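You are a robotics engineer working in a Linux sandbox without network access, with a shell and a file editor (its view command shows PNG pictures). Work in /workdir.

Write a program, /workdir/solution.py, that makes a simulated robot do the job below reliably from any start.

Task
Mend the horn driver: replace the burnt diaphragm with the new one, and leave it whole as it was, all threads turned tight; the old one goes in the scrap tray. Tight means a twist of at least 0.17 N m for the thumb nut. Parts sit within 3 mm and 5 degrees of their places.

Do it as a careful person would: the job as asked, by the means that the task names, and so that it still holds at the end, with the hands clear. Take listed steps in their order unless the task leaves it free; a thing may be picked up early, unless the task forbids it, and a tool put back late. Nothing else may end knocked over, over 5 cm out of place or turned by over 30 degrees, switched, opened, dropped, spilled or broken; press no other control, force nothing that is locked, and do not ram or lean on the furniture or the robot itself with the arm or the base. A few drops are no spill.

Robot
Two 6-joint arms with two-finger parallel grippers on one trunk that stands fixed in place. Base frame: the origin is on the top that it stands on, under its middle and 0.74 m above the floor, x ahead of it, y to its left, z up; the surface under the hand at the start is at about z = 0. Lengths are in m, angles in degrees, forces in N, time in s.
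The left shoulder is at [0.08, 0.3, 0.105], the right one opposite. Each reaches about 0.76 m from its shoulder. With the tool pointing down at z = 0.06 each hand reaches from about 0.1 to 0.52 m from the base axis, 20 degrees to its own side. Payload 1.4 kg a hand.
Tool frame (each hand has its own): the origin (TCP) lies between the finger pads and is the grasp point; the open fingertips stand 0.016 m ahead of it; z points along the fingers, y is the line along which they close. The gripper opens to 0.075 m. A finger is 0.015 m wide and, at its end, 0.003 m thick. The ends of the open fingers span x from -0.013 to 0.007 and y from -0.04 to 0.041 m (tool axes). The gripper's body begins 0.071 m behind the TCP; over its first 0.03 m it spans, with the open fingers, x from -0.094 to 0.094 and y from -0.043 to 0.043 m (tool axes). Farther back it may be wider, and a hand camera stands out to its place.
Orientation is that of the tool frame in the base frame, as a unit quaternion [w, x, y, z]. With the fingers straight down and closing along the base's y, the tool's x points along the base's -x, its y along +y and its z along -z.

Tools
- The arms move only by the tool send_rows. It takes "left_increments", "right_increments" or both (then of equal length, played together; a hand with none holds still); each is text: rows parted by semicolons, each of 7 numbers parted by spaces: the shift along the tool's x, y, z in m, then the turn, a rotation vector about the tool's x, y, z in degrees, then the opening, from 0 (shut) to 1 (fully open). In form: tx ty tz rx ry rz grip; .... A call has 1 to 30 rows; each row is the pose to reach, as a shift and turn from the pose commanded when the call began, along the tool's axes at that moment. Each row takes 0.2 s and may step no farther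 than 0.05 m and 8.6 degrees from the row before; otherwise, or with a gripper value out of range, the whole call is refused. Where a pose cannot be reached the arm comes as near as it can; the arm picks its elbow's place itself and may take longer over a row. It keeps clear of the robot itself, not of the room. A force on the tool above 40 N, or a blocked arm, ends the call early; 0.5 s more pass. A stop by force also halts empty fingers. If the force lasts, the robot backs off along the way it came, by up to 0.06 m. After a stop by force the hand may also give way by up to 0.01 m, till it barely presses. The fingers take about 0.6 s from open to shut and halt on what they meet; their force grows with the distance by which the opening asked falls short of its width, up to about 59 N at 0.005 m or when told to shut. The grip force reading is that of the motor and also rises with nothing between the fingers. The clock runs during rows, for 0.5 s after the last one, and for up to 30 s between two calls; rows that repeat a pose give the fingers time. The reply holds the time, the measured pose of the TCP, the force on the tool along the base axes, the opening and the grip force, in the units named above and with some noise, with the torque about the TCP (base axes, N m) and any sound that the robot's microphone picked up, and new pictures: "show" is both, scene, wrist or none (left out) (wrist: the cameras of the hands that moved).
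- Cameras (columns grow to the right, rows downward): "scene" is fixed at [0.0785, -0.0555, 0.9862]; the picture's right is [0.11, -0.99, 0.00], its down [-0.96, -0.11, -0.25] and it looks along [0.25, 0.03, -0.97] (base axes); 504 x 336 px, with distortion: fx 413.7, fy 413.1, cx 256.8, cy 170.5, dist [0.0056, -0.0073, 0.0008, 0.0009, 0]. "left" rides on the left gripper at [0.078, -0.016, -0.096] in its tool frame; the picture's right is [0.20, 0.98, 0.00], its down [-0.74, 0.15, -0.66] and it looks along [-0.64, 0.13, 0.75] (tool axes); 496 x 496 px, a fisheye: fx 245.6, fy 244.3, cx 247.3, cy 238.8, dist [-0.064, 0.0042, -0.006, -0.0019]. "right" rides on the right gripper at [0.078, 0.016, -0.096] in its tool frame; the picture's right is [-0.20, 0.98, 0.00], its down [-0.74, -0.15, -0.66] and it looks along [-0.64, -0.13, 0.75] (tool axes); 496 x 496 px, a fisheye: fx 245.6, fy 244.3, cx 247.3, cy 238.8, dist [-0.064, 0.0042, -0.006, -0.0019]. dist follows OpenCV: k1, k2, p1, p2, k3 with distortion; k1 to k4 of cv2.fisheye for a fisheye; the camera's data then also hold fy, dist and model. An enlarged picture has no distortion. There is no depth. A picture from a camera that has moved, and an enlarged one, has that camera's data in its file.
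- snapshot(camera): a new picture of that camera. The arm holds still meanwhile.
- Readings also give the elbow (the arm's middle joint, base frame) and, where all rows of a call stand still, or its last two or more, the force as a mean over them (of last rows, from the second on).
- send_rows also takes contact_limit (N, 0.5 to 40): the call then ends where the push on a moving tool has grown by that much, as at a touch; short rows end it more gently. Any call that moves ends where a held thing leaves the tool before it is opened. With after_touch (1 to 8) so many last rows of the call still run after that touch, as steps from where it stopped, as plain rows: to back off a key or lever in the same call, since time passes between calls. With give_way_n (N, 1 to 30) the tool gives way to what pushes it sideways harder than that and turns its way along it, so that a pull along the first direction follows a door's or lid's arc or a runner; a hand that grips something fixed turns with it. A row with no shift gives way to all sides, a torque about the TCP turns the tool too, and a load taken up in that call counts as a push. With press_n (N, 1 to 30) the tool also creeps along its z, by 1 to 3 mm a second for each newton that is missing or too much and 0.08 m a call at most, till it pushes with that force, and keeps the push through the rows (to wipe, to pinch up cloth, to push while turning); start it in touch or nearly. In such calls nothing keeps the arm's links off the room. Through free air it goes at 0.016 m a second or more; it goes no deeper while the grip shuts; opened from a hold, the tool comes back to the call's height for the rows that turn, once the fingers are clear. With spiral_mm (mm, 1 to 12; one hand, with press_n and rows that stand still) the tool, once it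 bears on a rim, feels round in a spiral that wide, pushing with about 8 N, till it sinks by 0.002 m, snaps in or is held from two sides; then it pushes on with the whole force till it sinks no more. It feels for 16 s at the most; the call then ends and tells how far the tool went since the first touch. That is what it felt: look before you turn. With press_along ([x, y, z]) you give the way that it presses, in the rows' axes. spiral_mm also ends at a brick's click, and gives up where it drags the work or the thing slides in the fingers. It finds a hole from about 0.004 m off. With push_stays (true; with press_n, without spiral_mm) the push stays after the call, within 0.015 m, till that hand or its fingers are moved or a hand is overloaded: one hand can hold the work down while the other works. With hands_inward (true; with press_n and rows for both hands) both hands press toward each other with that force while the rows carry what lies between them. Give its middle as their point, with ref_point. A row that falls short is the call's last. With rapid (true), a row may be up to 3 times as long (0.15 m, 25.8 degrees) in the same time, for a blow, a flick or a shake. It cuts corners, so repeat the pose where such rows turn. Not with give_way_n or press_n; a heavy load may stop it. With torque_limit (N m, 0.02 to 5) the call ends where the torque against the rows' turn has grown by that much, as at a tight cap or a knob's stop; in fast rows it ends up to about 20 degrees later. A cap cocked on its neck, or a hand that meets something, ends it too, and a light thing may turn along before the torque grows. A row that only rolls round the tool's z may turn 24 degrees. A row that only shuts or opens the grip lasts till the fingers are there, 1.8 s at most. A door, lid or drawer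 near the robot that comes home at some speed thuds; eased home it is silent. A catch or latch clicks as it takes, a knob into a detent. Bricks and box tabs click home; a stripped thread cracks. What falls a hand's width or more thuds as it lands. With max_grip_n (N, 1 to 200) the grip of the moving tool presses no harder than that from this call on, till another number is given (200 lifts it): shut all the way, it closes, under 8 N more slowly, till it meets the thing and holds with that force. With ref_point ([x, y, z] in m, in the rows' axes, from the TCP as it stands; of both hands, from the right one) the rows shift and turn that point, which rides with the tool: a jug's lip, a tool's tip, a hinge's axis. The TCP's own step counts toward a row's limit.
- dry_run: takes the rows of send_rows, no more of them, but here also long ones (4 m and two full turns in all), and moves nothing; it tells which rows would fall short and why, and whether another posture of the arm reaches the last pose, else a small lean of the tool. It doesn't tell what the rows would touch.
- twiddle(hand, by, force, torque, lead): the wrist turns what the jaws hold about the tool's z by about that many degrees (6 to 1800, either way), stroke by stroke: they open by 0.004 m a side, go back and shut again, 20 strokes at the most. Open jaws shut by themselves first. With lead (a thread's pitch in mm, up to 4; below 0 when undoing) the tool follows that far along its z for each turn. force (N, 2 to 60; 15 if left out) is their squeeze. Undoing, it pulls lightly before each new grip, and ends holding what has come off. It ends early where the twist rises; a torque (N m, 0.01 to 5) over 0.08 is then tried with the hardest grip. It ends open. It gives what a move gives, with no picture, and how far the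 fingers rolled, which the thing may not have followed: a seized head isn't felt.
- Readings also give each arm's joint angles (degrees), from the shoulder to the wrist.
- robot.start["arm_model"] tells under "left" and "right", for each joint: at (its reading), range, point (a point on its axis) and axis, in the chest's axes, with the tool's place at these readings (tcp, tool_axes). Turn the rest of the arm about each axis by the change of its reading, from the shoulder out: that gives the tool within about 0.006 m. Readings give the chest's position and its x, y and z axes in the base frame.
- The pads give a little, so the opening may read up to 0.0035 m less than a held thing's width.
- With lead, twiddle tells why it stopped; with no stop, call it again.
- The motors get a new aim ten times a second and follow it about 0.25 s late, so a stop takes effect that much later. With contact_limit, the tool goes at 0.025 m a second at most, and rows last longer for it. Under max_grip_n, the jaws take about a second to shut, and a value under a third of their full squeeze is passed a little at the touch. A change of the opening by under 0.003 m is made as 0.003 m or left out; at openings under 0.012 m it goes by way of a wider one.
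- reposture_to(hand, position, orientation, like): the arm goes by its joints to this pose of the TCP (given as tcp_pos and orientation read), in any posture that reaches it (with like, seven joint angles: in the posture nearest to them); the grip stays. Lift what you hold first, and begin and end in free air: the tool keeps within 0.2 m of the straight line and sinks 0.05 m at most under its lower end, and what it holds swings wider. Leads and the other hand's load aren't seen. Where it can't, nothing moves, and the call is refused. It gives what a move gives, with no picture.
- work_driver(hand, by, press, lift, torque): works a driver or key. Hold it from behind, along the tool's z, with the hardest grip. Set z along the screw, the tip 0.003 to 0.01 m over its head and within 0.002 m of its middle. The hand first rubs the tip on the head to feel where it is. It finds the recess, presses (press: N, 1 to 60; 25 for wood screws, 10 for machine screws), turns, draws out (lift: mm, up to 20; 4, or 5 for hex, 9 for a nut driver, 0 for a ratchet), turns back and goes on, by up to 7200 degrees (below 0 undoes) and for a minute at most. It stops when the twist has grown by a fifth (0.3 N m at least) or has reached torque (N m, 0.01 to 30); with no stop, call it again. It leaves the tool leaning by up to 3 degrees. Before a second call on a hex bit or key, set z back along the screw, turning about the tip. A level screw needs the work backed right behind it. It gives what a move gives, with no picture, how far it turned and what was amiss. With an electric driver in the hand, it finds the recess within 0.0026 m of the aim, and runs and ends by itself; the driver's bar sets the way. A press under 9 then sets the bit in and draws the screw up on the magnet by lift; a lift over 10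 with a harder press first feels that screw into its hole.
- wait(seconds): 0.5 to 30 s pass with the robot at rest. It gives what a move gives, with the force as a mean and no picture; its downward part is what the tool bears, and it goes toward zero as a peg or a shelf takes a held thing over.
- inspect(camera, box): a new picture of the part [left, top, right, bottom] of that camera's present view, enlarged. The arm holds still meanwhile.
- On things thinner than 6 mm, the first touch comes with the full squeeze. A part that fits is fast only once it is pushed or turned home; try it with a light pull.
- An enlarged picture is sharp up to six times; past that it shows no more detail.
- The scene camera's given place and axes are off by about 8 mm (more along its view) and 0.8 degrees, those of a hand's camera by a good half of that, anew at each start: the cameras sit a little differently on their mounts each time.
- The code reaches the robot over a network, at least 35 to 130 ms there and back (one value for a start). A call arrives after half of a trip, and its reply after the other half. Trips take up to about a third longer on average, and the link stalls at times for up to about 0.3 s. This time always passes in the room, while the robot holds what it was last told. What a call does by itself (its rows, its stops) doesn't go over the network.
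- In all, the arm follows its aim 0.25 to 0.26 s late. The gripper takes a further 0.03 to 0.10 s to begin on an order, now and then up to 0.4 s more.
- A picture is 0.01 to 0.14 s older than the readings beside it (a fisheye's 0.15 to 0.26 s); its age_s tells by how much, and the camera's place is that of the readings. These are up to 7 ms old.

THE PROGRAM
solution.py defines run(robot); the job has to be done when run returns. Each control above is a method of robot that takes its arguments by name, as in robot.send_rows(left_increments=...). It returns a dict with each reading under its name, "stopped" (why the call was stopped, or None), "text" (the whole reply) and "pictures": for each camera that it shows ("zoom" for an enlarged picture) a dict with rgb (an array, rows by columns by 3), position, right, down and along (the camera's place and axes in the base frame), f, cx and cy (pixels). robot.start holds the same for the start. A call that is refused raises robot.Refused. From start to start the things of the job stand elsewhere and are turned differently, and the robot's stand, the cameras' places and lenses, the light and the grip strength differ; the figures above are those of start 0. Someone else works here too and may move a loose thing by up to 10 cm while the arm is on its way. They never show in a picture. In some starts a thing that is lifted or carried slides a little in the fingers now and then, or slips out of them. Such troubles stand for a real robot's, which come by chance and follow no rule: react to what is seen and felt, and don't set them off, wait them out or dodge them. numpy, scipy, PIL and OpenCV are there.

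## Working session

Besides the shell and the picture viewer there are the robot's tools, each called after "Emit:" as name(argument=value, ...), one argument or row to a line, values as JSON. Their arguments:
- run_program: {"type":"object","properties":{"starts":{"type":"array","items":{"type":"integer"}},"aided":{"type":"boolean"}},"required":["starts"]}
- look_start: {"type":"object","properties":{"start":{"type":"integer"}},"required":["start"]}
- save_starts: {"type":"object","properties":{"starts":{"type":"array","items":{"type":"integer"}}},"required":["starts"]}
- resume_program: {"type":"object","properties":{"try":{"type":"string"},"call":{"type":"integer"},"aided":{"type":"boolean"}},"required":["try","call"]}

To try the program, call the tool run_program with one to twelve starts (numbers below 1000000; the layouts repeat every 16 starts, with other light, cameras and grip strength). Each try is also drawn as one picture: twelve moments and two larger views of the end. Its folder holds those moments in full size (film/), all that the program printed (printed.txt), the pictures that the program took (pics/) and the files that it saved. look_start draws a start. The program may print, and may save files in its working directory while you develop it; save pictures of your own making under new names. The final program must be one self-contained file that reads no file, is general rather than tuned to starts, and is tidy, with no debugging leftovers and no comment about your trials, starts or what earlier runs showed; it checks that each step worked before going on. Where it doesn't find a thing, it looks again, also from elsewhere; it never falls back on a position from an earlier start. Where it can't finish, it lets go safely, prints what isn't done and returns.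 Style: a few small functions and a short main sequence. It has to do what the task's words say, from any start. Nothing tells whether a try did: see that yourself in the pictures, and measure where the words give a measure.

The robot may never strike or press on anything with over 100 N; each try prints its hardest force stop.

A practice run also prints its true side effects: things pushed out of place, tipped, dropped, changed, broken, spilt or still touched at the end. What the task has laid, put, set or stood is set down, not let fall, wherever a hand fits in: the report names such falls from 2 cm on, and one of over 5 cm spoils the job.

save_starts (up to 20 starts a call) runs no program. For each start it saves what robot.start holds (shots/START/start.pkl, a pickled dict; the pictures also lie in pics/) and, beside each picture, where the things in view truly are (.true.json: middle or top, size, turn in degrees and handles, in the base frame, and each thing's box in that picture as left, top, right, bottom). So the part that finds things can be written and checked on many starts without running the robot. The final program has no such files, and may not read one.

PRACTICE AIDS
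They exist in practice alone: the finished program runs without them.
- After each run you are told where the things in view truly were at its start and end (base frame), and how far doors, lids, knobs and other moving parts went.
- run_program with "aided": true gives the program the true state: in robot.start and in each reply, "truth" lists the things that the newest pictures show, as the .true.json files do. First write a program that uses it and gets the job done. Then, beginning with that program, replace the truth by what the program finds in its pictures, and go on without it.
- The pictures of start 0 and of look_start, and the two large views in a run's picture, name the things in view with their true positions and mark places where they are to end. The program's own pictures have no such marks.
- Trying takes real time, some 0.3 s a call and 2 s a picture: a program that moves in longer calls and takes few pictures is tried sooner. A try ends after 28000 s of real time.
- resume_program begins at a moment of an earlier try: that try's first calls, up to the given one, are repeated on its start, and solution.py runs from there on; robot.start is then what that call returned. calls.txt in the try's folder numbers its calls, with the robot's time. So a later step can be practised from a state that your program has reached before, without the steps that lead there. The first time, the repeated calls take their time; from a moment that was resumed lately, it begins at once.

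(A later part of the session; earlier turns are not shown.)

```bash
cd /workdir && cat src/a_geo.py src/b_parts.py src/c_vis.py
```

```text
"""Mends the horn driver: nuts and cover off, burnt diaphragm to the tray, new one in, cover and nuts on.

The arms' readings are too coarse for the studs, so each hand finds its true pose by fitting a model
of the driver to the edges in its own camera's picture. Lengths are in m and angles in degrees.
"""
from contextlib import suppress

import cv2
import numpy as np
from scipy.optimize import least_squares
from scipy.spatial import ConvexHull
from scipy.spatial.transform import Rotation

inv, norm = np.linalg.inv, np.linalg.norm
UP = np.array([0., 0., 1.])


class Mishap(Exception):
    """A step did not work; it may when it is tried again."""


def best(options):
    return max(options, key=lambda option: option[0])


# ---------------------------------------------------------------- poses

def pose(R=np.eye(3), t=(0, 0, 0)):
    T = np.eye(4)
    T[:3, :3], T[:3, 3] = R, t
    return T


def shift(x=0., y=0., z=0.):
    return pose(t=(x, y, z))


def rot(v):
    return cv2.Rodrigues(np.asarray(v, float))[0]


def spin(degrees):
    return pose(rot([0, 0, np.radians(degrees)]))


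def tip(degrees, toward=0.):
    """A tilt that leans the z axis toward a heading."""
    return spin(toward) @ pose(rot([0, np.radians(degrees), 0])) @ spin(-toward)


def twist(x):
    return pose(rot(x[3:]), x[:3])


def untwist(T):
    return np.r_[T[:3, 3], Rotation.from_matrix(T[:3, :3]).as_rotvec()]


def apply(T, X):
    return np.asarray(X) @ T[:3, :3].T + T[:3, 3]


def raised(T, z):
    return shift(z=z) @ T


def heading(v):
    return np.degrees(np.arctan2(v[1], v[0]))


def wrap(angle, period=360):
    return (angle + period / 2) % period - period / 2


def tilt(T):
    return np.degrees(np.arccos(np.clip(T[2, 2], -1, 1)))


def apart(A, B):
    return norm(A[:2, 3] - B[:2, 3])


def upright(T, z):
    return shift(*T[:2, 3], z) @ spin(heading(T[:, 0]))


def grasp(point, yaw, lean=0.):
    """The tool's pose with its pads at a point and its camera looking along yaw; the fingers lean that way."""
    return pose(t=point) @ spin(yaw) @ tip(180 - lean) @ shift(z=-.010)


def grid(*axes):
    """All points of a lattice; each axis is given as (half the count, step)."""
    lines = [np.arange(-n, n + 1) * step for n, step in axes]
    return np.stack(np.meshgrid(*lines, indexing='ij'), -1).reshape(-1, len(axes))


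def scatter(count, *reach):
    """Points spread evenly through a box, and densely from wherever it is seen."""
    return ((np.arange(count)[:, None] * [.7548777, .5698403, .6180340] + .5) % 1 * 2 - 1) * reach


# ---------------------------------------------------------------- shapes
# A part is a list of upright cylinders (x, y, radius, bottom, top, edges) in its own frame, whose
# origin is the middle of its foot. Edges: t top rim, b bottom rim, s sides, 12 twelve-sided.

BOARD = .012  # height of the mat that everything stands on
PLATE, EAR, STUD_TIP = .046, .064, .076  # heights on the driver
THREAD = .0062  # how far a nut rises till it is off its thread
PITCH = .001
STUDS = [.058 * np.array([np.cos(a), np.sin(a)]) for a in np.radians([0, 120, 240])]
MAGNET = ([(0, 0, .072, .011, .0355, 'tbs'), (0, 0, .070, .037, .045, 'tbs'), (0, 0, .069, .045, PLATE, 't'),
           (0, 0, .019, PLATE, .051, 'tbs'), (0, 0, .017, .051, .053, 't')]
          + [(x, y, .003, PLATE, .0745, 'bs') for x, y in STUDS] + [(x, y, .002, .0745, STUD_TIP, 't') for x, y in STUDS])
COVER = ([(0, 0, .050, 0, .016, 'tbs'), (0, 0, .048, .016, .018, 't'), (0, 0, .026, .018, .038, 'tbs'), (0, 0, .024, .038, .040, 't')]
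         + [(x, y, .0105, 0, .018, 'tbs') for x, y in STUDS] + [(x, y, .00375, .017, .018, 't') for x, y in STUDS])
NUT = [(0, 0, .01255, .007, .020, 'tbs12'), (0, 0, .008, 0, .007, 'bs'), (0, 0, .0033, 0, .020, 'tb')]
ROUND_NUT = [(0, 0, .0122, .007, .020, 'tbs')] + NUT[1:]
DIAPHRAGM = [(0, 0, .029, 0, .012, 'tbs'), (0, 0, .0205, .011, .012, 't'), (0, 0, .011, .012, .021, '')]
TRAY_SIZE, TRAY_FLOOR = (.120, .100), .004
TRAY = [(x, y, .002, 0, .025, '') for x, y in grid((15, .0039), (12, .004)) if abs(x) > .058 or abs(y) > .047]
FAR_SIDE = .44  # the hands stay short of a wall that leans away from here, like the leaflet behind the mat
CAMERA_POST = [(0, 0, .052, 0, .040, ''), (0, 0, .038, .040, .055, ''), (0, 0, .028, .055, .082, ''), (-.025, 0, .022, .082, .13, '')]
# The outline of a finger (x, outward, z in the tool frame), from its back over the tip to its front.
FINGER = np.array([[8.3, 16.5, -40], [7.2, 6.5, -13.5], [5.8, 2.5, 15.9], [4.4, .2, 16.3], [-6.6, 0, 15.8],
                   [-31.3, .5, -15]]) / 1000
FINGER_ROOT = np.array([[12, 0, -70], [12, 30, -70], [-94, 0, -46], [-94, 25, -46]]) / 1000
# Points through the gripper's body and its camera.
BODY = np.array([(x, y, z - .101) for x, y, z in grid((5, .02), (3, .02), (1, .03)) if x < .03 or abs(y) < .05])


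def moved(part, x=0., y=0., z=0.):
    return [(a + x, b + y, r, lo + z, hi + z, edges) for a, b, r, lo, hi, edges in part]


def hull(part, T):
    """Points round the rims of a part at a pose."""
    around = np.arange(16) * np.pi / 8
    return apply(T, [(x + r * np.cos(a), y + r * np.sin(a), z) for x, y, r, lo, hi, _ in part for z in (lo, hi) for a in around])


def distance(points, part, T):
    """How near the points come to a part at a pose."""
    S, local = np.array([solid[:5] for solid in part]), apply(inv(T), points)[:, None]
    return np.maximum(norm(local[..., :2] - S[:, :2], axis=2) - S[:, 2], local[..., 2] - S[:, 4]).min()


def fingers(width):
    """The corners of the two fingers, in the tool frame."""
    corners = np.vstack([FINGER, [-.007, .003, .016], FINGER_ROOT]) + [0, width / 2, 0]
    return [corners, corners * [1, -1, 1]]


def gripper(width):
    """Points all over the gripper, in the tool frame."""
    edges = [np.linspace(f[a], f[b], 8) for f in fingers(width) for a, b in ((2, 1), (1, 8), (4, 5), (6, 5), (5, 9), (5, 10))]
    return np.vstack(edges + [BODY])


# ---------------------------------------------------------------- seeing

CELL = .004
PLAN = grid((50, CELL), (90, CELL)).reshape(101, 181, 2) + [.25, -.02]  # the bench that the hands work over
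RED, YELLOW, DARK = 'red', 'yellow', 'dark'


def outline(part, eye, step):
    """Points and tangents along the edges of a part, as they lie for an eye."""
    points, tangents = [], []
    for x, y, r, lo, hi, edges in part:
        n = 12 * max(1, round(2 * np.pi * r / step / 12))
        a = (np.arange(n) + .5) * 2 * np.pi / n
        face = (a // (np.pi / 6) + .5) * np.pi / 6 if '12' in edges else a
        out = r * (np.cos(np.pi / 12) / np.cos(a - face) if '12' in edges else 1)
        for z, rim in ((hi, 't'), (lo, 'b')):
            if rim in edges:
                points.append(np.c_[x + out * np.cos(a), y + out * np.sin(a), np.full(n, z)])
                tangents.append(np.c_[-np.sin(face), np.cos(face), np.zeros(n)])
        away = np.hypot(eye[0] - x, eye[1] - y)
        if 's' in edges and away > 1.1 * r:
            m = max(2, int((hi - lo) / step))
            for sign in (1, -1):
                a = np.arctan2(eye[1] - y, eye[0] - x) + sign * np.arccos(r / away)
                a = np.round(a / (np.pi / 6)) * np.pi / 6 if '12' in edges else a
                points.append([(x + r * np.cos(a), y + r * np.sin(a), z) for z in np.linspace(lo, hi, 2 * m + 1)[1::2]])
                tangents.append(np.tile(UP, (m, 1)))
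    return np.vstack(points), np.vstack(tangents)


def behind_part(points, eye, part, grow):
    """Which of the points the part, grown by a margin, hides from the eye."""
    S = np.array([(x, y, r * (.966 if '12' in edges else 1), lo, hi) for x, y, r, lo, hi, edges in part])
    d = (eye - points)[:, None] + 1e-9
    o = points[:, None, :2] - S[:, :2]
    a, b = (d[..., :2] ** 2).sum(-1), (o * d[..., :2]).sum(-1)
    disc = b * b - a * ((o * o).sum(-1) - (S[:, 2] + grow) ** 2)
    root = np.sqrt(np.maximum(disc, 0))
    za, zb = ((z - points[:, 2:]) / d[..., 2] for z in (S[:, 3] - grow, S[:, 4] + grow))
    enter = np.maximum(np.maximum((-b - root) / a, np.minimum(za, zb)), 0)
    leave = np.minimum(np.minimum((-b + root) / a, np.maximum(za, zb)), 1)
    return ((disc > 0) & (leave > enter)).any(1)


def behind_fingers(points, eye, width):
    """Which of the points (tool frame) the gripper hides from the eye."""
    hidden = np.zeros(len(points), bool)
    for corners in fingers(width) + [grid((1, .07), (1, .07), (1, .03)) + [-.05, 0, -.095]]:
        planes = ConvexHull(corners).equations
        rate = (eye - points) @ planes[:, :3].T + 1e-12
        at = (.0007 - points @ planes[:, :3].T - planes[:, 3]) / rate
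        hidden |= np.where(rate < 0, at, 0).max(1).clip(0) < np.where(rate > 0, at, 1).min(1).clip(None, 1)
    return hidden


def project(lens, points):
    """Pixels of points that are given in the camera's frame."""
    x, y, z = np.moveaxis(points, -1, 0)
    if lens.get('model') == 'fisheye':
        r = np.hypot(x, y) + 1e-9
        angle = np.arctan2(r, z)
        scale = angle * np.polyval([*lens['dist'][::-1], 1], angle ** 2) / r
    else:
        scale = 1 / np.maximum(z, 1e-3)
    return np.stack([lens['cx'] + lens['f'] * x * scale, lens['cy'] + lens.get('fy', lens['f']) * y * scale], -1)


def tints(colours):
    """How red, how yellow and how dark the colours of a view are."""
    r, g, b = np.moveaxis(colours ** 2, -1, 0)
    light = r + g + b
    return {RED: (r + b - 2 * g) / light, YELLOW: (g - b) / light, DARK: -np.log(light) / 4}


def camera_pose(picture):
    axes = np.array([picture['right'], picture['down'], picture['along']]).T
    return pose(Rotation.from_matrix(axes).as_matrix(), picture['position'])


class View:
    """A picture, with the camera's pose and what stands in the way, to which parts can be fitted."""

    def __init__(self, picture, camera, tool, width):
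        self.picture, self.camera, self.tool, self.width = picture, camera, tool, width
        self.image = cv2.GaussianBlur(np.sqrt(picture['rgb'].astype(np.float32) + 4) * 16, (0, 0), .8)
        self.screens = []

    def pixels(self, T, points):
        return project(self.picture, apply(inv(self.camera) @ T, points))

    def sample(self, image, uv):
        uv = uv.astype(np.float32)
        return cv2.remap(image, uv[..., 0], uv[..., 1], cv2.INTER_LINEAR, borderMode=cv2.BORDER_REPLICATE)

    def clear(self, points):
        """Which of the points (base frame) are in plain view."""
        uv = self.pixels(np.eye(4), points)
        ok = ((uv > 3) & (uv < np.array(self.image.shape[1::-1]) - 4)).all(1)
        rays = apply(inv(self.camera), points)
        ok &= rays[:, 2] > .5 * norm(rays, axis=1)
        both = np.vstack([points, self.camera[:3, 3]])
        local = apply(inv(self.tool), both)
        ok &= ~behind_fingers(local[:-1], local[-1], self.width)
        for part, T in self.screens:
            local = apply(inv(T), both)
            ok &= ~behind_part(local[:-1], local[-1], part, .0008)
        return ok

    def edges(self, part, T, step=.002):
        """The visible edge points of a part at a pose, with their tangents."""
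        eye = (inv(T) @ self.camera)[:3, 3]
        points, tangents = outline(part, eye, step)
        ok = ~behind_part(points, eye, part, -.0003) & self.clear(apply(T, points))
        return points[ok], tangents[ok]

    def normals(self, T, points, tangents):
        uv = self.pixels(T, points)
        along = self.pixels(T, points + 1e-4 * tangents) - uv
        return uv, along[:, ::-1] * [1, -1] / (norm(along, axis=1)[:, None] + 1e-12)

    def nearest_edges(self, uv, normal, reach):
        """For each point, how far along its normal the likeliest edge lies, and how clear that is."""
        steps = np.arange(-reach - 1, reach + 2)
        line = uv[:, None] + steps[:, None] * normal[:, None]
        across = (normal[:, ::-1] * [1, -1])[:, None]
        colour = sum(self.sample(self.image, line + k * across) for k in (-1.5, 0, 1.5)) / 3
        slope = norm(colour[:, 2:] - colour[:, :-2], axis=2)
        steps, middle = steps[2:-2], slope[:, 1:-1]
        peak = (middle >= slope[:, 2:]) & (middle > slope[:, :-2])
        pick = (peak * np.sqrt(middle) * np.exp(-2 * (steps / reach) ** 2)).argmax(1)
        row = np.arange(len(pick))
        a, b, c = (slope[row, pick + k] for k in range(3))
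        weight = np.clip((b - 4) / 16, 0, 1) * peak[row, pick]
        return (weight > 0) * (steps[pick] + .5 * (a - c) / np.minimum(a - 2 * b + c, -1e-6)), weight

    def refine(self, edges_at, T, slack, reaches=(12, 9, 6, 4, 3, 3)):
        """Moves a pose till its edges lie on those of the picture; gives the share that do in their worst direction, and the pose."""
        first, stiffness = T, np.diag(4 / np.asarray(slack, float) ** 2)
        for reach in reaches:
            points, tangents = edges_at(T)
            if len(points) < 12:
                return 0., first
            uv, normal = self.normals(T, points, tangents)
            off, clarity = self.nearest_edges(uv, normal, reach)
            J = np.stack([((self.pixels(T @ twist(e), points) - uv) * normal).sum(1) for e in np.eye(6) * 1e-5], 1) / 1e-5
            x, gone = np.zeros(6), untwist(inv(first) @ T)
            for scale in (.6, .4, .25, .2):
                weight = clarity / (1 + ((off - J @ x) / (scale * reach)) ** 2) ** 2
                x = np.linalg.solve(J.T @ (J * weight[:, None]) + stiffness, J.T @ (weight * off) - stiffness @ gone)
            T = T @ twist(x)
        met = clarity * (np.abs(off - J @ x) < 1)
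        return np.linalg.eigvals(np.linalg.solve(normal.T @ normal + np.eye(2) / 10, normal.T @ (normal * met[:, None]))).real.min(), T

    def search(self, edges_at, poses, shifts, tint=None):
        """The poses, each with the shift at which its edges run most like the picture's and lie most on a tint; the best first."""
        smooth = cv2.GaussianBlur(self.image, (0, 0), 2)
        gx, gy = cv2.Sobel(smooth, -1, 1, 0) / 8, cv2.Sobel(smooth, -1, 0, 1) / 8
        xx, yy, xy = (gx * gx).sum(2), (gy * gy).sum(2), (gx * gy).sum(2)
        field = np.dstack([xx - yy, 2 * xy]) / (xx + yy + (30 if tint else 4))[..., None]
        field = np.dstack([field, 3 * cv2.dilate(tints(smooth)[tint], np.ones((11, 11))) if tint else 0 * xx])
        ranks = []
        for T in poses:
            points, tangents = edges_at(T)
            if len(points) >= 12:
                nx, ny = self.normals(T, points, tangents)[1].T
                found = self.sample(field, self.pixels(np.eye(4), apply(T, points) + shifts[:, None]))
                score = (found * np.c_[nx * nx - ny * ny, 2 * nx * ny, np.ones_like(nx)]).sum(2).mean(1)
                ranks.append((score.max(), pose(t=shifts[score.argmax()]) @ T))
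        return [T for _, T in sorted(ranks, key=lambda rank: -rank[0])] or poses

    def fit(self, part, poses, shifts, slack, step=.002, tint=None):
        """The pose of a part that is near one of the poses, after the share of its edges that are seen there."""
        likely = self.search(lambda T: self.edges(part, T, 2 * step), poses, shifts, tint)[:3]
        return best(self.refine(lambda T: self.edges(part, T, step), T, slack) for T in likely)

    def plan(self, z):
        """The tints of the bench, as seen from above and at a height, and where it is in plain view."""
        points = np.dstack([PLAN, np.full(PLAN.shape[:2], z)])
        seen = self.clear(points.reshape(-1, 3)).reshape(PLAN.shape[:2]) & (norm(PLAN - self.camera[:2, 3], axis=2) < .33)
        return tints(self.sample(self.image, self.pixels(np.eye(4), points))), seen

    def blobs(self, tint, radius, z):
        """The places that stand out most by a tint over about that radius, the best first."""
        plan, seen = self.plan(z)
        (inside, cover), (around, weight) = ([cv2.GaussianBlur(np.float32(a), (0, 0), k * radius / CELL) for a in (plan[tint] * seen, seen)]
                                             for k in (.6, 1.5))
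        score = (inside / (cover + 1e-3) - around / (weight + 1e-3)) * np.minimum(1, 2 * cover)
        peaks = (score == cv2.dilate(score, np.ones((7, 7)))) & (score > .015)
        return PLAN[peaks][np.argsort(-score[peaks])]


def finger_edges(width):
    points, tangents = [], []
    for side in (1, -1):
        corners = (FINGER + [0, width / 2, 0]) * [1, side, 1]
        for a, b, n in zip(corners, corners[1:], (10, 20, 2, 10, 14)):
            points.append(np.linspace(a, b, n + 2)[1:-1])
            tangents.append(np.tile(b - a, (n, 1)))
    return np.vstack(points), np.vstack(tangents)
```

```bash
cd /workdir && cat src/d_arm.py src/e_bench.py
```

```text
# ---------------------------------------------------------------- arms

STICK = np.array([.15, .5, .35, .22, .3, .3])  # degrees by which each joint trails its aim
PLAY = np.array([.17, 0, 0, 0, .1, 0])  # degrees by which a link trails its motor, where no weight bears on it
STRAIGHTEST = 35  # an elbow that is bent less has to swing too fast
WIDEST = .075


class Arm:
    """The kinematics of one arm, from the robot's own model of it."""

    def __init__(self, start, side):
        model, used = start['arm_model'][side], [0, 1, 3, 4, 5, 6]
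        chest = np.array(start['chest position'])
        self.at = np.array(model['at'])[used]
        self.low, self.high = np.array(model['range'])[used].T
        self.low[2] = STRAIGHTEST
        self.points = np.array(model['point'])[used] + chest
        self.axes = np.array(model['axis'])[used]
        self.axes /= norm(self.axes, axis=1)[:, None]
        self.tool = pose(Rotation.from_matrix(np.array(model['tool_axes']).T).as_matrix(), model['tcp'] + chest)
        self.foot = shift(*self.points[0, :2])

    def forward(self, joints):
        """The tool's pose and the Jacobian."""
        T, points, axes = np.eye(4), [], []
        for axis, point, angle in zip(self.axes, self.points, np.radians(joints - self.at)):
            points.append(apply(T, point))
            axes.append(T[:3, :3] @ axis)
            R = rot(axis * angle)
            T = T @ pose(R, point - R @ point)
        T = T @ self.tool
        return T, np.vstack([np.cross(axes, T[:3, 3] - points).T, np.transpose(axes)])

    def bearing(self, T):
        return heading(T[:2, 3] - self.foot[:2, 3])

    def inverse(self, T):
        """Joint angles for a pose, heedless of their ranges, and whether they give it."""
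        bearing = self.bearing(T)
        roll = wrap(heading(-T[:3, 0]) - bearing)
        joints = np.array([bearing * np.sign(self.axes[0, 2]), 25, 80, 75, 90, roll * np.sign(self.axes[5, 2])])
        for _ in range(16):
            now, J = self.forward(joints)
            error = np.r_[T[:3, 3] - now[:3, 3], cv2.Rodrigues(T[:3, :3] @ now[:3, :3].T)[0].ravel()]
            if np.abs(error).max() < 2e-5:
                return joints, True
            step = np.degrees(np.linalg.solve(J.T @ J + 1e-6 * np.eye(6), J.T @ error))
            joints = joints + step * min(1, 20 / np.abs(step).max())
        return joints, False


class Hand:
    """One arm with its gripper and camera. Poses are true ones, not the readings, unless so named."""

    def __init__(self, robot, side):
        self.robot, self.side, self.arm, self.reply = robot, side, Arm(robot.start, side), robot.start
        self.lens = robot.start['pictures'][side]
        self.mount, self.mount_share = inv(self.read_pose) @ camera_pose(self.lens), .5
        self.offsets, self.patch, self.sightings = np.zeros(6), np.eye(4), []
        self.lag, self.give = np.zeros(6), np.zeros(6)
        self.aim, self.opening, self.moving = self.joints, min(WIDEST, self.width), False
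        self.home = grasp(apply(self.arm.foot, [.22, 0, .15]), 0, 4)
        self.load, self.held = None, np.eye(4)

    def reading(self, name):
        return np.array(self.reply[f'{self.side}_{name}'])

    @property
    def width(self):
        return float(self.reading('grip_width'))

    @property
    def read_pose(self):
        return pose(Rotation.from_quat(np.roll(self.reading('orientation'), -1)).as_matrix(), self.reading('tcp_pos'))

    @property
    def joints(self):
        return self.arm.inverse(self.read_pose)[0] - self.give

    @property
    def pose(self):
        return self.pose_at(self.joints)

    @property
    def goal(self):
        """The pose that the tool would have if nothing held it."""
        return self.pose_at(self.aim)

    def pose_at(self, joints):
        return self.patch @ self.arm.forward(joints + self.offsets)[0]

    def joints_for(self, T):
        return self.arm.inverse(inv(self.patch) @ T)[0] - self.offsets

    def margin(self, T):
        """How many degrees the joints have to spare at a pose."""
        joints, ok = self.arm.inverse(inv(self.patch) @ T)
        joints = joints - self.offsets
        return min(*(joints - self.arm.low), *(self.arm.high - joints)) if ok else -99.

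    def learn(self, camera):
        """Takes in where the camera truly is, and refits the arm's errors."""
        joints = self.joints
        self.sightings = [s for s in self.sightings if np.abs(s[0] - joints).max() > 4][-11:] + [(joints, camera)]

        def misfit(x):
            errors = [untwist(self.mount @ inv(C) @ pose(t=x[6:]) @ self.arm.forward(q + x[:6])[0]) for q, C in self.sightings]
            return np.r_[(np.array(errors) / ([.0015] * 3 + [.004] * 3)).ravel(), x[:6] / 2, x[6:] / [.03, .03, .005]]

        self.offsets = least_squares(misfit, np.r_[self.offsets, 0, 0, 0], x_scale=[1] * 6 + [.005] * 3, max_nfev=4).x[:6]
        self.patch = camera @ inv(self.mount) @ inv(self.arm.forward(joints + self.offsets)[0])

    def look(self, points=None, pad=12):
        """A picture of the hand's camera: whole, or enlarged round some points."""
        if self.moving:
            self.reply, self.moving = self.robot.wait(seconds=.5), False
        tool = self.pose
        if points is None:
            picture = self.robot.snapshot(camera=self.side)['pictures'][self.side]
        else:
            uv = project(self.lens, apply(inv(tool @ self.mount), points))
            size = min(np.ptp(uv, axis=0).max() + 2 * pad, 330)
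            corner = np.clip((uv.min(0) + uv.max(0) - size) / 2, 20, 475 - size)
            picture = self.robot.inspect(camera=self.side, box=[int(v) for v in (*corner, *(corner + size))])['pictures']['zoom']
        return View(picture, tool @ self.mount, tool, self.width)

    def calibrate(self):
        """Finds how the camera sits on its mount from where it sees the open fingers; keeps the clearest find."""
        edges = finger_edges(self.width)
        view = self.look(apply(self.pose, edges[0]), pad=20)
        shifts = grid((9, .001), (9, .001), (5, .003)) @ view.camera[:3, :3].T
        T = view.search(lambda T: edges, [view.tool], shifts)[0]
        share, T = view.refine(lambda T: edges, T, [.02] * 3 + [.001] * 3)
        if share > self.mount_share:
            self.mount, self.mount_share = inv(T) @ view.camera, share

    def play(self, way, opening=None, free=True, **options):
        """Sends the arm along joint angles, aiming ahead by as much as each joint sticks; tells why it stopped early.

        Where a free tool ends off its aim, the next call makes that good; a held one is left to yield.
        """
        opening, aim, lag, give, rows = opening or self.opening, self.aim, self.lag, self.give, []
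        origin = inv(self.arm.forward(aim + lag + give)[0])
        for joints in np.clip(way, self.arm.low + .9, self.arm.high - .9):
            lead = 4 * (joints - aim) * (np.abs(joints - aim) > .06)
            aim, lag, give = joints, np.clip(lag + lead, -STICK, STICK), np.clip(give + lead, -PLAY, PLAY)
            step = untwist(origin @ self.arm.forward(aim + lag + give)[0])
            rows.append(' '.join(f'{v:.5f}' for v in (*step[:3], *np.degrees(step[3:]), opening / WIDEST)))
        try:
            self.reply = self.robot.send_rows(**{self.side + '_increments': '; '.join(rows)}, **options)
        except self.robot.Refused as refusal:
            raise Mishap(f'a move was refused: {refusal}') from None
        self.opening, self.aim, self.lag, self.give, self.moving = opening, aim, lag, give, True
        if self.reply['stopped']:
            self.aim, self.lag = self.joints, np.zeros(6)
        elif free:
            self.aim, self.lag = self.joints, np.clip(self.lag + self.aim - self.joints, -STICK, STICK)
        return self.reply['stopped']

    def follow(self, way, **options):
        for first in range(0, len(way), 30):
            if self.play(way[first:first + 30], **options):
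                raise Mishap(f'the {self.side} hand was stopped: {self.reply["stopped"]}')

    def grip(self, opening, force=200):
        self.follow([self.aim], opening=opening, free=False, max_grip_n=force)

    def travel(self, T):
        """Goes to a pose by turning all joints evenly, which keeps them within their ranges, and without dipping."""
        end = np.clip(self.joints_for(T), self.arm.low + 1, self.arm.high - 1)
        poses = [self.pose_at(joints) for joints in np.linspace(self.aim, end, 11)]
        steps = 10 * np.array([untwist(inv(A) @ B) for A, B in zip(poses, poses[1:])])
        n = int(max(*np.abs(end - self.aim) / 5, *norm(steps[:, :3], axis=1) / .02, *norm(steps[:, 3:], axis=1) / .11)) + 1
        poses = [self.pose_at(joints) for joints in np.linspace(self.aim, end, n + 1)]
        heights = np.linspace(poses[0][2, 3], poses[-1][2, 3], n + 1)
        self.follow([self.joints_for(raised(P, max(0, z - P[2, 3]))) for P, z in zip(poses, heights)][1:])

    def step(self, T, pace=.008, **options):
        """Goes to a pose in a straight line."""
        here = self.goal
        way = untwist(inv(here) @ T)
        n = int(max(norm(way[:3]) / pace, np.degrees(norm(way[3:])) / 5)) + 1
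        self.follow([self.joints_for(here @ twist(way * (k + 1) / n)) for k in range(n)], **options)

    def error(self, T):
        """How far the tool is from a pose; height counts half, and a turn as it shows 0.04 m away."""
        here = self.pose
        return max(apart(here, T), abs(here[2, 3] - T[2, 3]) / 2, .04 * norm(untwist(inv(here) @ T)[3:]))

    def settle(self, T, tolerance=.0012):
        """Goes to a pose, and corrects the command till the tool has got there."""
        for _ in range(5):
            if self.error(T) < tolerance:
                return
            self.step(T)
        if self.error(T) > .004:
            raise Mishap(f'the {self.side} hand does not get where it should')

    def lower(self, T):
        """Goes straight down toward a pose till something bears the tool; tells how far above the pose that is."""
        stalls, height = 0, self.pose[2, 3] - T[2, 3]
        while stalls < 2 and height > -.025:
            self.step(raised(T, height - .005 - .003 * stalls), pace=.003, free=False)
            before, height = height, self.pose[2, 3] - T[2, 3]
            stalls = stalls + 1 if before - height < .001 else 0
        return height

    def wiggle(self, T, radius):
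        """Goes once round a pose on a level circle."""
        self.follow([self.joints_for(shift(*radius * np.array([np.cos(a), np.sin(a)])) @ T) for a in np.arange(13) * np.pi / 5], free=False)


# ---------------------------------------------------------------- the bench

ON_DRIVER, ON_BENCH, IN_HAND, LOST = 'on the driver', 'on the bench', 'in the hand', 'lost'
LOOKOUTS = {'left': [(.28, .06), (.16, .13), (.31, .21), (.16, .02)], 'right': [(.28, -.10), (.17, -.14), (.34, -.25), (.37, -.10)]}


class Thing:
    """A loose part: how it looks, how it is gripped, where it belongs and where it is.

    It is gripped at a height where it has a width. On the way to its seat, which is a pose on the driver, it
    meets its guides at the height entry and comes to rest at the height rest. It looks different at each of its
    turns, and may lie on the bench at any of its tilts.
    """

    def __init__(self, name, part, tint, width=0., height=0., seat=None, entry=0., rest=0., turns=(0,), tilts=(0,), squeeze=200):
        self.name, self.part, self.tint, self.width, self.height = name, part, tint, width, height
        self.seat, self.entry, self.rest, self.turns, self.tilts, self.squeeze = seat, entry, rest, turns, tilts, squeeze
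        self.radius = max(np.hypot(x, y) + r for x, y, r, *_ in part)
        self.top = max(solid[4] for solid in part)
        self.opening = min(WIDEST, width + .018)
        self.where, self.pose = LOST, None

    def stances(self, T):
        """For each of its tilts, the poses that the thing may have with its middle where it is at a pose."""
        middle = shift(*apply(T, [0, 0, self.height])) @ spin(heading(T[:, 0]))
        return [[middle @ spin(turn) @ tip(lean) @ spin(15 * (lean > 45)) @ shift(z=-self.height)
                 for turn in (range(0, 360, 10 if lean > 45 else 20) if lean % 180 else self.turns)] for lean in self.tilts]


class Bench:
    """What is known of the driver and the things round it, and the looking that keeps it up to date."""

    def __init__(self, robot):
        self.robot, self.hands = robot, [Hand(robot, side) for side in LOOKOUTS]
        self.nuts = [Thing(f'thumb nut {k + 1}', NUT, YELLOW, .024, .012, shift(*xy, EAR), STUD_TIP - EAR, THREAD,
                           range(-15, 15, 5), (0, 58, 90, 180)) for k, xy in enumerate(STUDS)]
        self.cover = Thing('back cover', COVER, DARK, .052, .027, shift(z=PLATE), STUD_TIP - PLATE, turns=range(-56, 60, 8))
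        self.old, self.new = (Thing(f'{age} diaphragm', DIAPHRAGM, RED, .058, .009, shift(z=PLATE), .007, tilts=(0, 20), squeeze=18)
                              for age in ('burnt', 'new'))
        self.tray = Thing('scrap tray', TRAY, YELLOW)
        self.things = [*self.nuts, self.cover, self.old, self.new, self.tray]
        for thing in (*self.nuts, self.cover, self.old):
            thing.where, thing.pose = ON_DRIVER, thing.seat
        self.driver, self.found = np.eye(4), False
        self.bare, self.mat_hue, self.reserved = np.zeros(PLAN.shape[:2], bool), {}, []

    def solids(self, *left_out):
        """All that stands on the bench or the driver, as parts with poses."""
        things = [t for t in self.things if t.where in (ON_DRIVER, ON_BENCH) and t not in left_out]
        return [(MAGNET, self.driver), (CAMERA_POST, np.eye(4))] + [(t.part, t.pose) for t in things]

    def assembly(self):
        """The driver with all that is on it, as one part."""
        parts = [moved(ROUND_NUT if t in self.nuts else t.part, *(inv(self.driver) @ t.pose)[:3, 3])
                 for t in self.things if t.where == ON_DRIVER]
        return sum(parts, MAGNET)

    def screens(self, hand, *left_out):
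        """What may stand between a hand's camera and the thing looked at."""
        load = [(hand.load.part, hand.pose @ hand.held)] if hand.load and hand.load not in left_out else []
        return self.solids(*left_out) + load

    def fit_driver(self, hand, guess, reach=.006):
        """The driver's pose in an enlarged picture, and the camera's; None if it is not near the guess."""
        part = self.assembly()
        view = hand.look(hull(part, guess), 8 + 1000 * reach)
        view.screens = self.screens(hand, *(t for t in self.things if t.where == ON_DRIVER))[1:]
        share, T = view.fit(part, [guess], grid((4, reach / 4), (4, reach / 4), (2, reach / 3)), [.02] * 3 + [.1] * 3)
        return (T, view.camera) if share > .38 and tilt(T) < 12 else None

    def search_driver(self, hand):
        """The driver's pose wherever it is in a hand's view, and the camera's."""
        view, part = hand.look(), self.assembly()
        guesses = [shift(*xy, BOARD) for xy in view.blobs(DARK, .05, BOARD + .06)[:3]] + [self.driver] * self.found
        view.screens = [(hand.load.part, hand.pose @ hand.held)] if hand.load else []
        fits = []
        for T in guesses:
            T = view.search(lambda T: view.edges([s for s in part if s[:2] == (0, 0)], T, .005), [T], grid((20, .003), (20, .003), (3, .006)))[0]
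            turns = [upright(T, T[2, 3]) @ spin(heading(self.driver[:, 0]) - heading(T[:, 0]) + a) for a in range(-60, 60, 10)]
            fits.append(view.fit(part, turns, grid((3, .003), (3, .003), (2, .004)), [.02] * 3 + [.1] * 3))
        share, T = best(fits + [(0., None)])
        fit = share > .3 and self.fit_driver(hand, T)
        if not fit:
            raise Mishap('the driver is not in view')
        return fit

    def put_driver(self, T):
        for thing in self.things:
            if thing.where == ON_DRIVER:
                thing.pose = T @ inv(self.driver) @ thing.pose
        self.driver, self.found = T, True

    def sight(self, hand):
        """Finds where the hand truly is from its view of the driver, or where the driver has gone."""
        T, camera = (hand.sightings and self.fit_driver(hand, self.driver)) or self.search_driver(hand)
        if not self.found:
            hand.learn(upright(T, BOARD) @ inv(T) @ camera)
            hand.sightings = []
            self.put_driver(upright(inv(hand.patch) @ upright(T, BOARD), BOARD))
        elif hand.sightings and (apart(T, self.driver) > .01 or abs(heading((inv(self.driver) @ T)[:, 0])) > 4):
            self.put_driver(upright(T, BOARD))
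        hand.learn(self.driver @ inv(T) @ camera)

    def fit(self, hand, thing, guess, wide=False):
        """A thing's pose in an enlarged picture; None if it is not near the guess or, in a wide search, round about."""
        view = hand.look(hull(thing.part, guess), 48 if wide else 18)
        view.screens = self.screens(hand, thing)
        groups = [[guess @ spin(turn) for turn in thing.turns]]
        if wide and thing is hand.load:
            groups = [[view.tool @ tip(lean) @ inv(view.tool) @ T for T in groups[0]] for lean in (0, -15, 15)]
        elif wide:
            groups = thing.stances(guess)
        shifts = scatter(3000, .02, .02, .009) if wide else scatter(1000, .008, .008, .006)
        slack = [.01] * 3 + [.1, .1, .1 if len(thing.turns) > 1 else .001]
        share, T = best(view.fit(thing.part, poses, shifts, slack, min(.002, thing.radius / 15), thing.tint) for poses in groups)
        return T if share > .45 and view.clear(hull(thing.part, T)).mean() > .3 else None

    def locate(self, hand, thing):
        """Takes a close look at a thing that is not in the hand."""
        if thing.where == ON_DRIVER:
            self.sight(hand)
        T = self.fit(hand, thing, thing.pose)
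        T = self.fit(hand, thing, thing.pose, wide=True) if T is None else T
        if T is None:
            thing.where = LOST
            raise Mishap(f'the {thing.name} is not where it was')
        self.note(thing, T)

    def note(self, thing, T):
        """Takes in a thing's pose; one that is on its guides is taken to be true to them."""
        seat = self.driver @ thing.seat
        rise = T[2, 3] - seat[2, 3]
        if apart(T, seat) < .003 and tilt(T) < 8 and -.004 < rise < thing.entry - .001:
            turn = wrap(heading(T[:, 0]) - heading(seat[:, 0]))
            thing.where, thing.pose = ON_DRIVER, raised(seat, max(0, rise)) @ spin(120 * round(turn / 120) * (thing is self.cover))
        else:
            thing.where, thing.pose = ON_BENCH, upright(T, T[2, 3]) if tilt(T) < 6 else T

    def feel(self, hand):
        """Makes sure that the hand still holds its load, and finds how."""
        thing = hand.load
        if hand.width < thing.width - .004:
            raise Mishap(f'the {thing.name} has slipped out of the fingers')
        T = self.fit(hand, thing, hand.pose @ hand.held)
        T = self.fit(hand, thing, hand.pose @ hand.held, wide=True) if T is None else T
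        if T is None:
            raise Mishap(f'the {thing.name} does not sit in the fingers as it should')
        hand.held = inv(hand.pose) @ T

    def overview(self, hand):
        """A whole picture, from which the map of the bare mat is brought up to date."""
        view = hand.look()
        view.screens = self.screens(hand)
        plan, seen = view.plan(BOARD)
        hue = np.dstack([plan[RED], plan[YELLOW]])
        near = seen & (norm(PLAN - self.driver[:2, 3], axis=2) < .13)
        if hand.side not in self.mat_hue and near.sum() > 100:
            self.mat_hue[hand.side] = np.median(hue[near], axis=0)
        if hand.side in self.mat_hue:
            self.bare[seen] = norm(hue[seen] - self.mat_hue[hand.side], axis=1) < .06
        return view

    def spot_tray(self, view):
        """The tray's pose, from the yellow patch of its size; None unless it is all in view."""
        view.screens = [screen for screen in view.screens if screen[0] is not self.tray.part]
        plan, seen = view.plan(BOARD + self.tray.top / 2)
        for level in (.2, .18, .22, .16, .24):
            for border in cv2.findContours(np.uint8((plan[YELLOW] > level) & seen), cv2.RETR_EXTERNAL, cv2.CHAIN_APPROX_NONE)[0]:
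                centre, size, angle = cv2.minAreaRect(np.float32(PLAN[border[:, 0, 1], border[:, 0, 0]]))
                spare = np.sort(size)[::-1] - TRAY_SIZE
                if (spare > -.012).all() and (spare < .025).all() and cv2.contourArea(border) * CELL ** 2 > .8 * np.prod(size):
                    return shift(*centre, BOARD) @ spin(angle + 90 * (size[1] > size[0]))
        return None

    def spot(self, hand, thing, view):
        """Searches a whole view for a thing, on the bench and on the driver, and tells whether it is there."""
        if thing is self.tray:
            T = self.spot_tray(view)
            if T is not None:
                thing.where, thing.pose = ON_BENCH, T
            return T is not None
        view.screens = self.screens(hand, thing)
        for level, within in ((BOARD, 1), (BOARD + PLATE + .004, .075), (BOARD + EAR + .006, .075)):
            blobs = view.blobs(thing.tint, min(thing.radius, .05), level + thing.top / 2)[:3]
            for xy in blobs[norm(blobs - self.driver[:2, 3], axis=1) < within]:
                T = self.fit(hand, thing, shift(*xy, level), wide=True)
                if T is not None:
                    self.note(thing, T)
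                    return True
        return False
```

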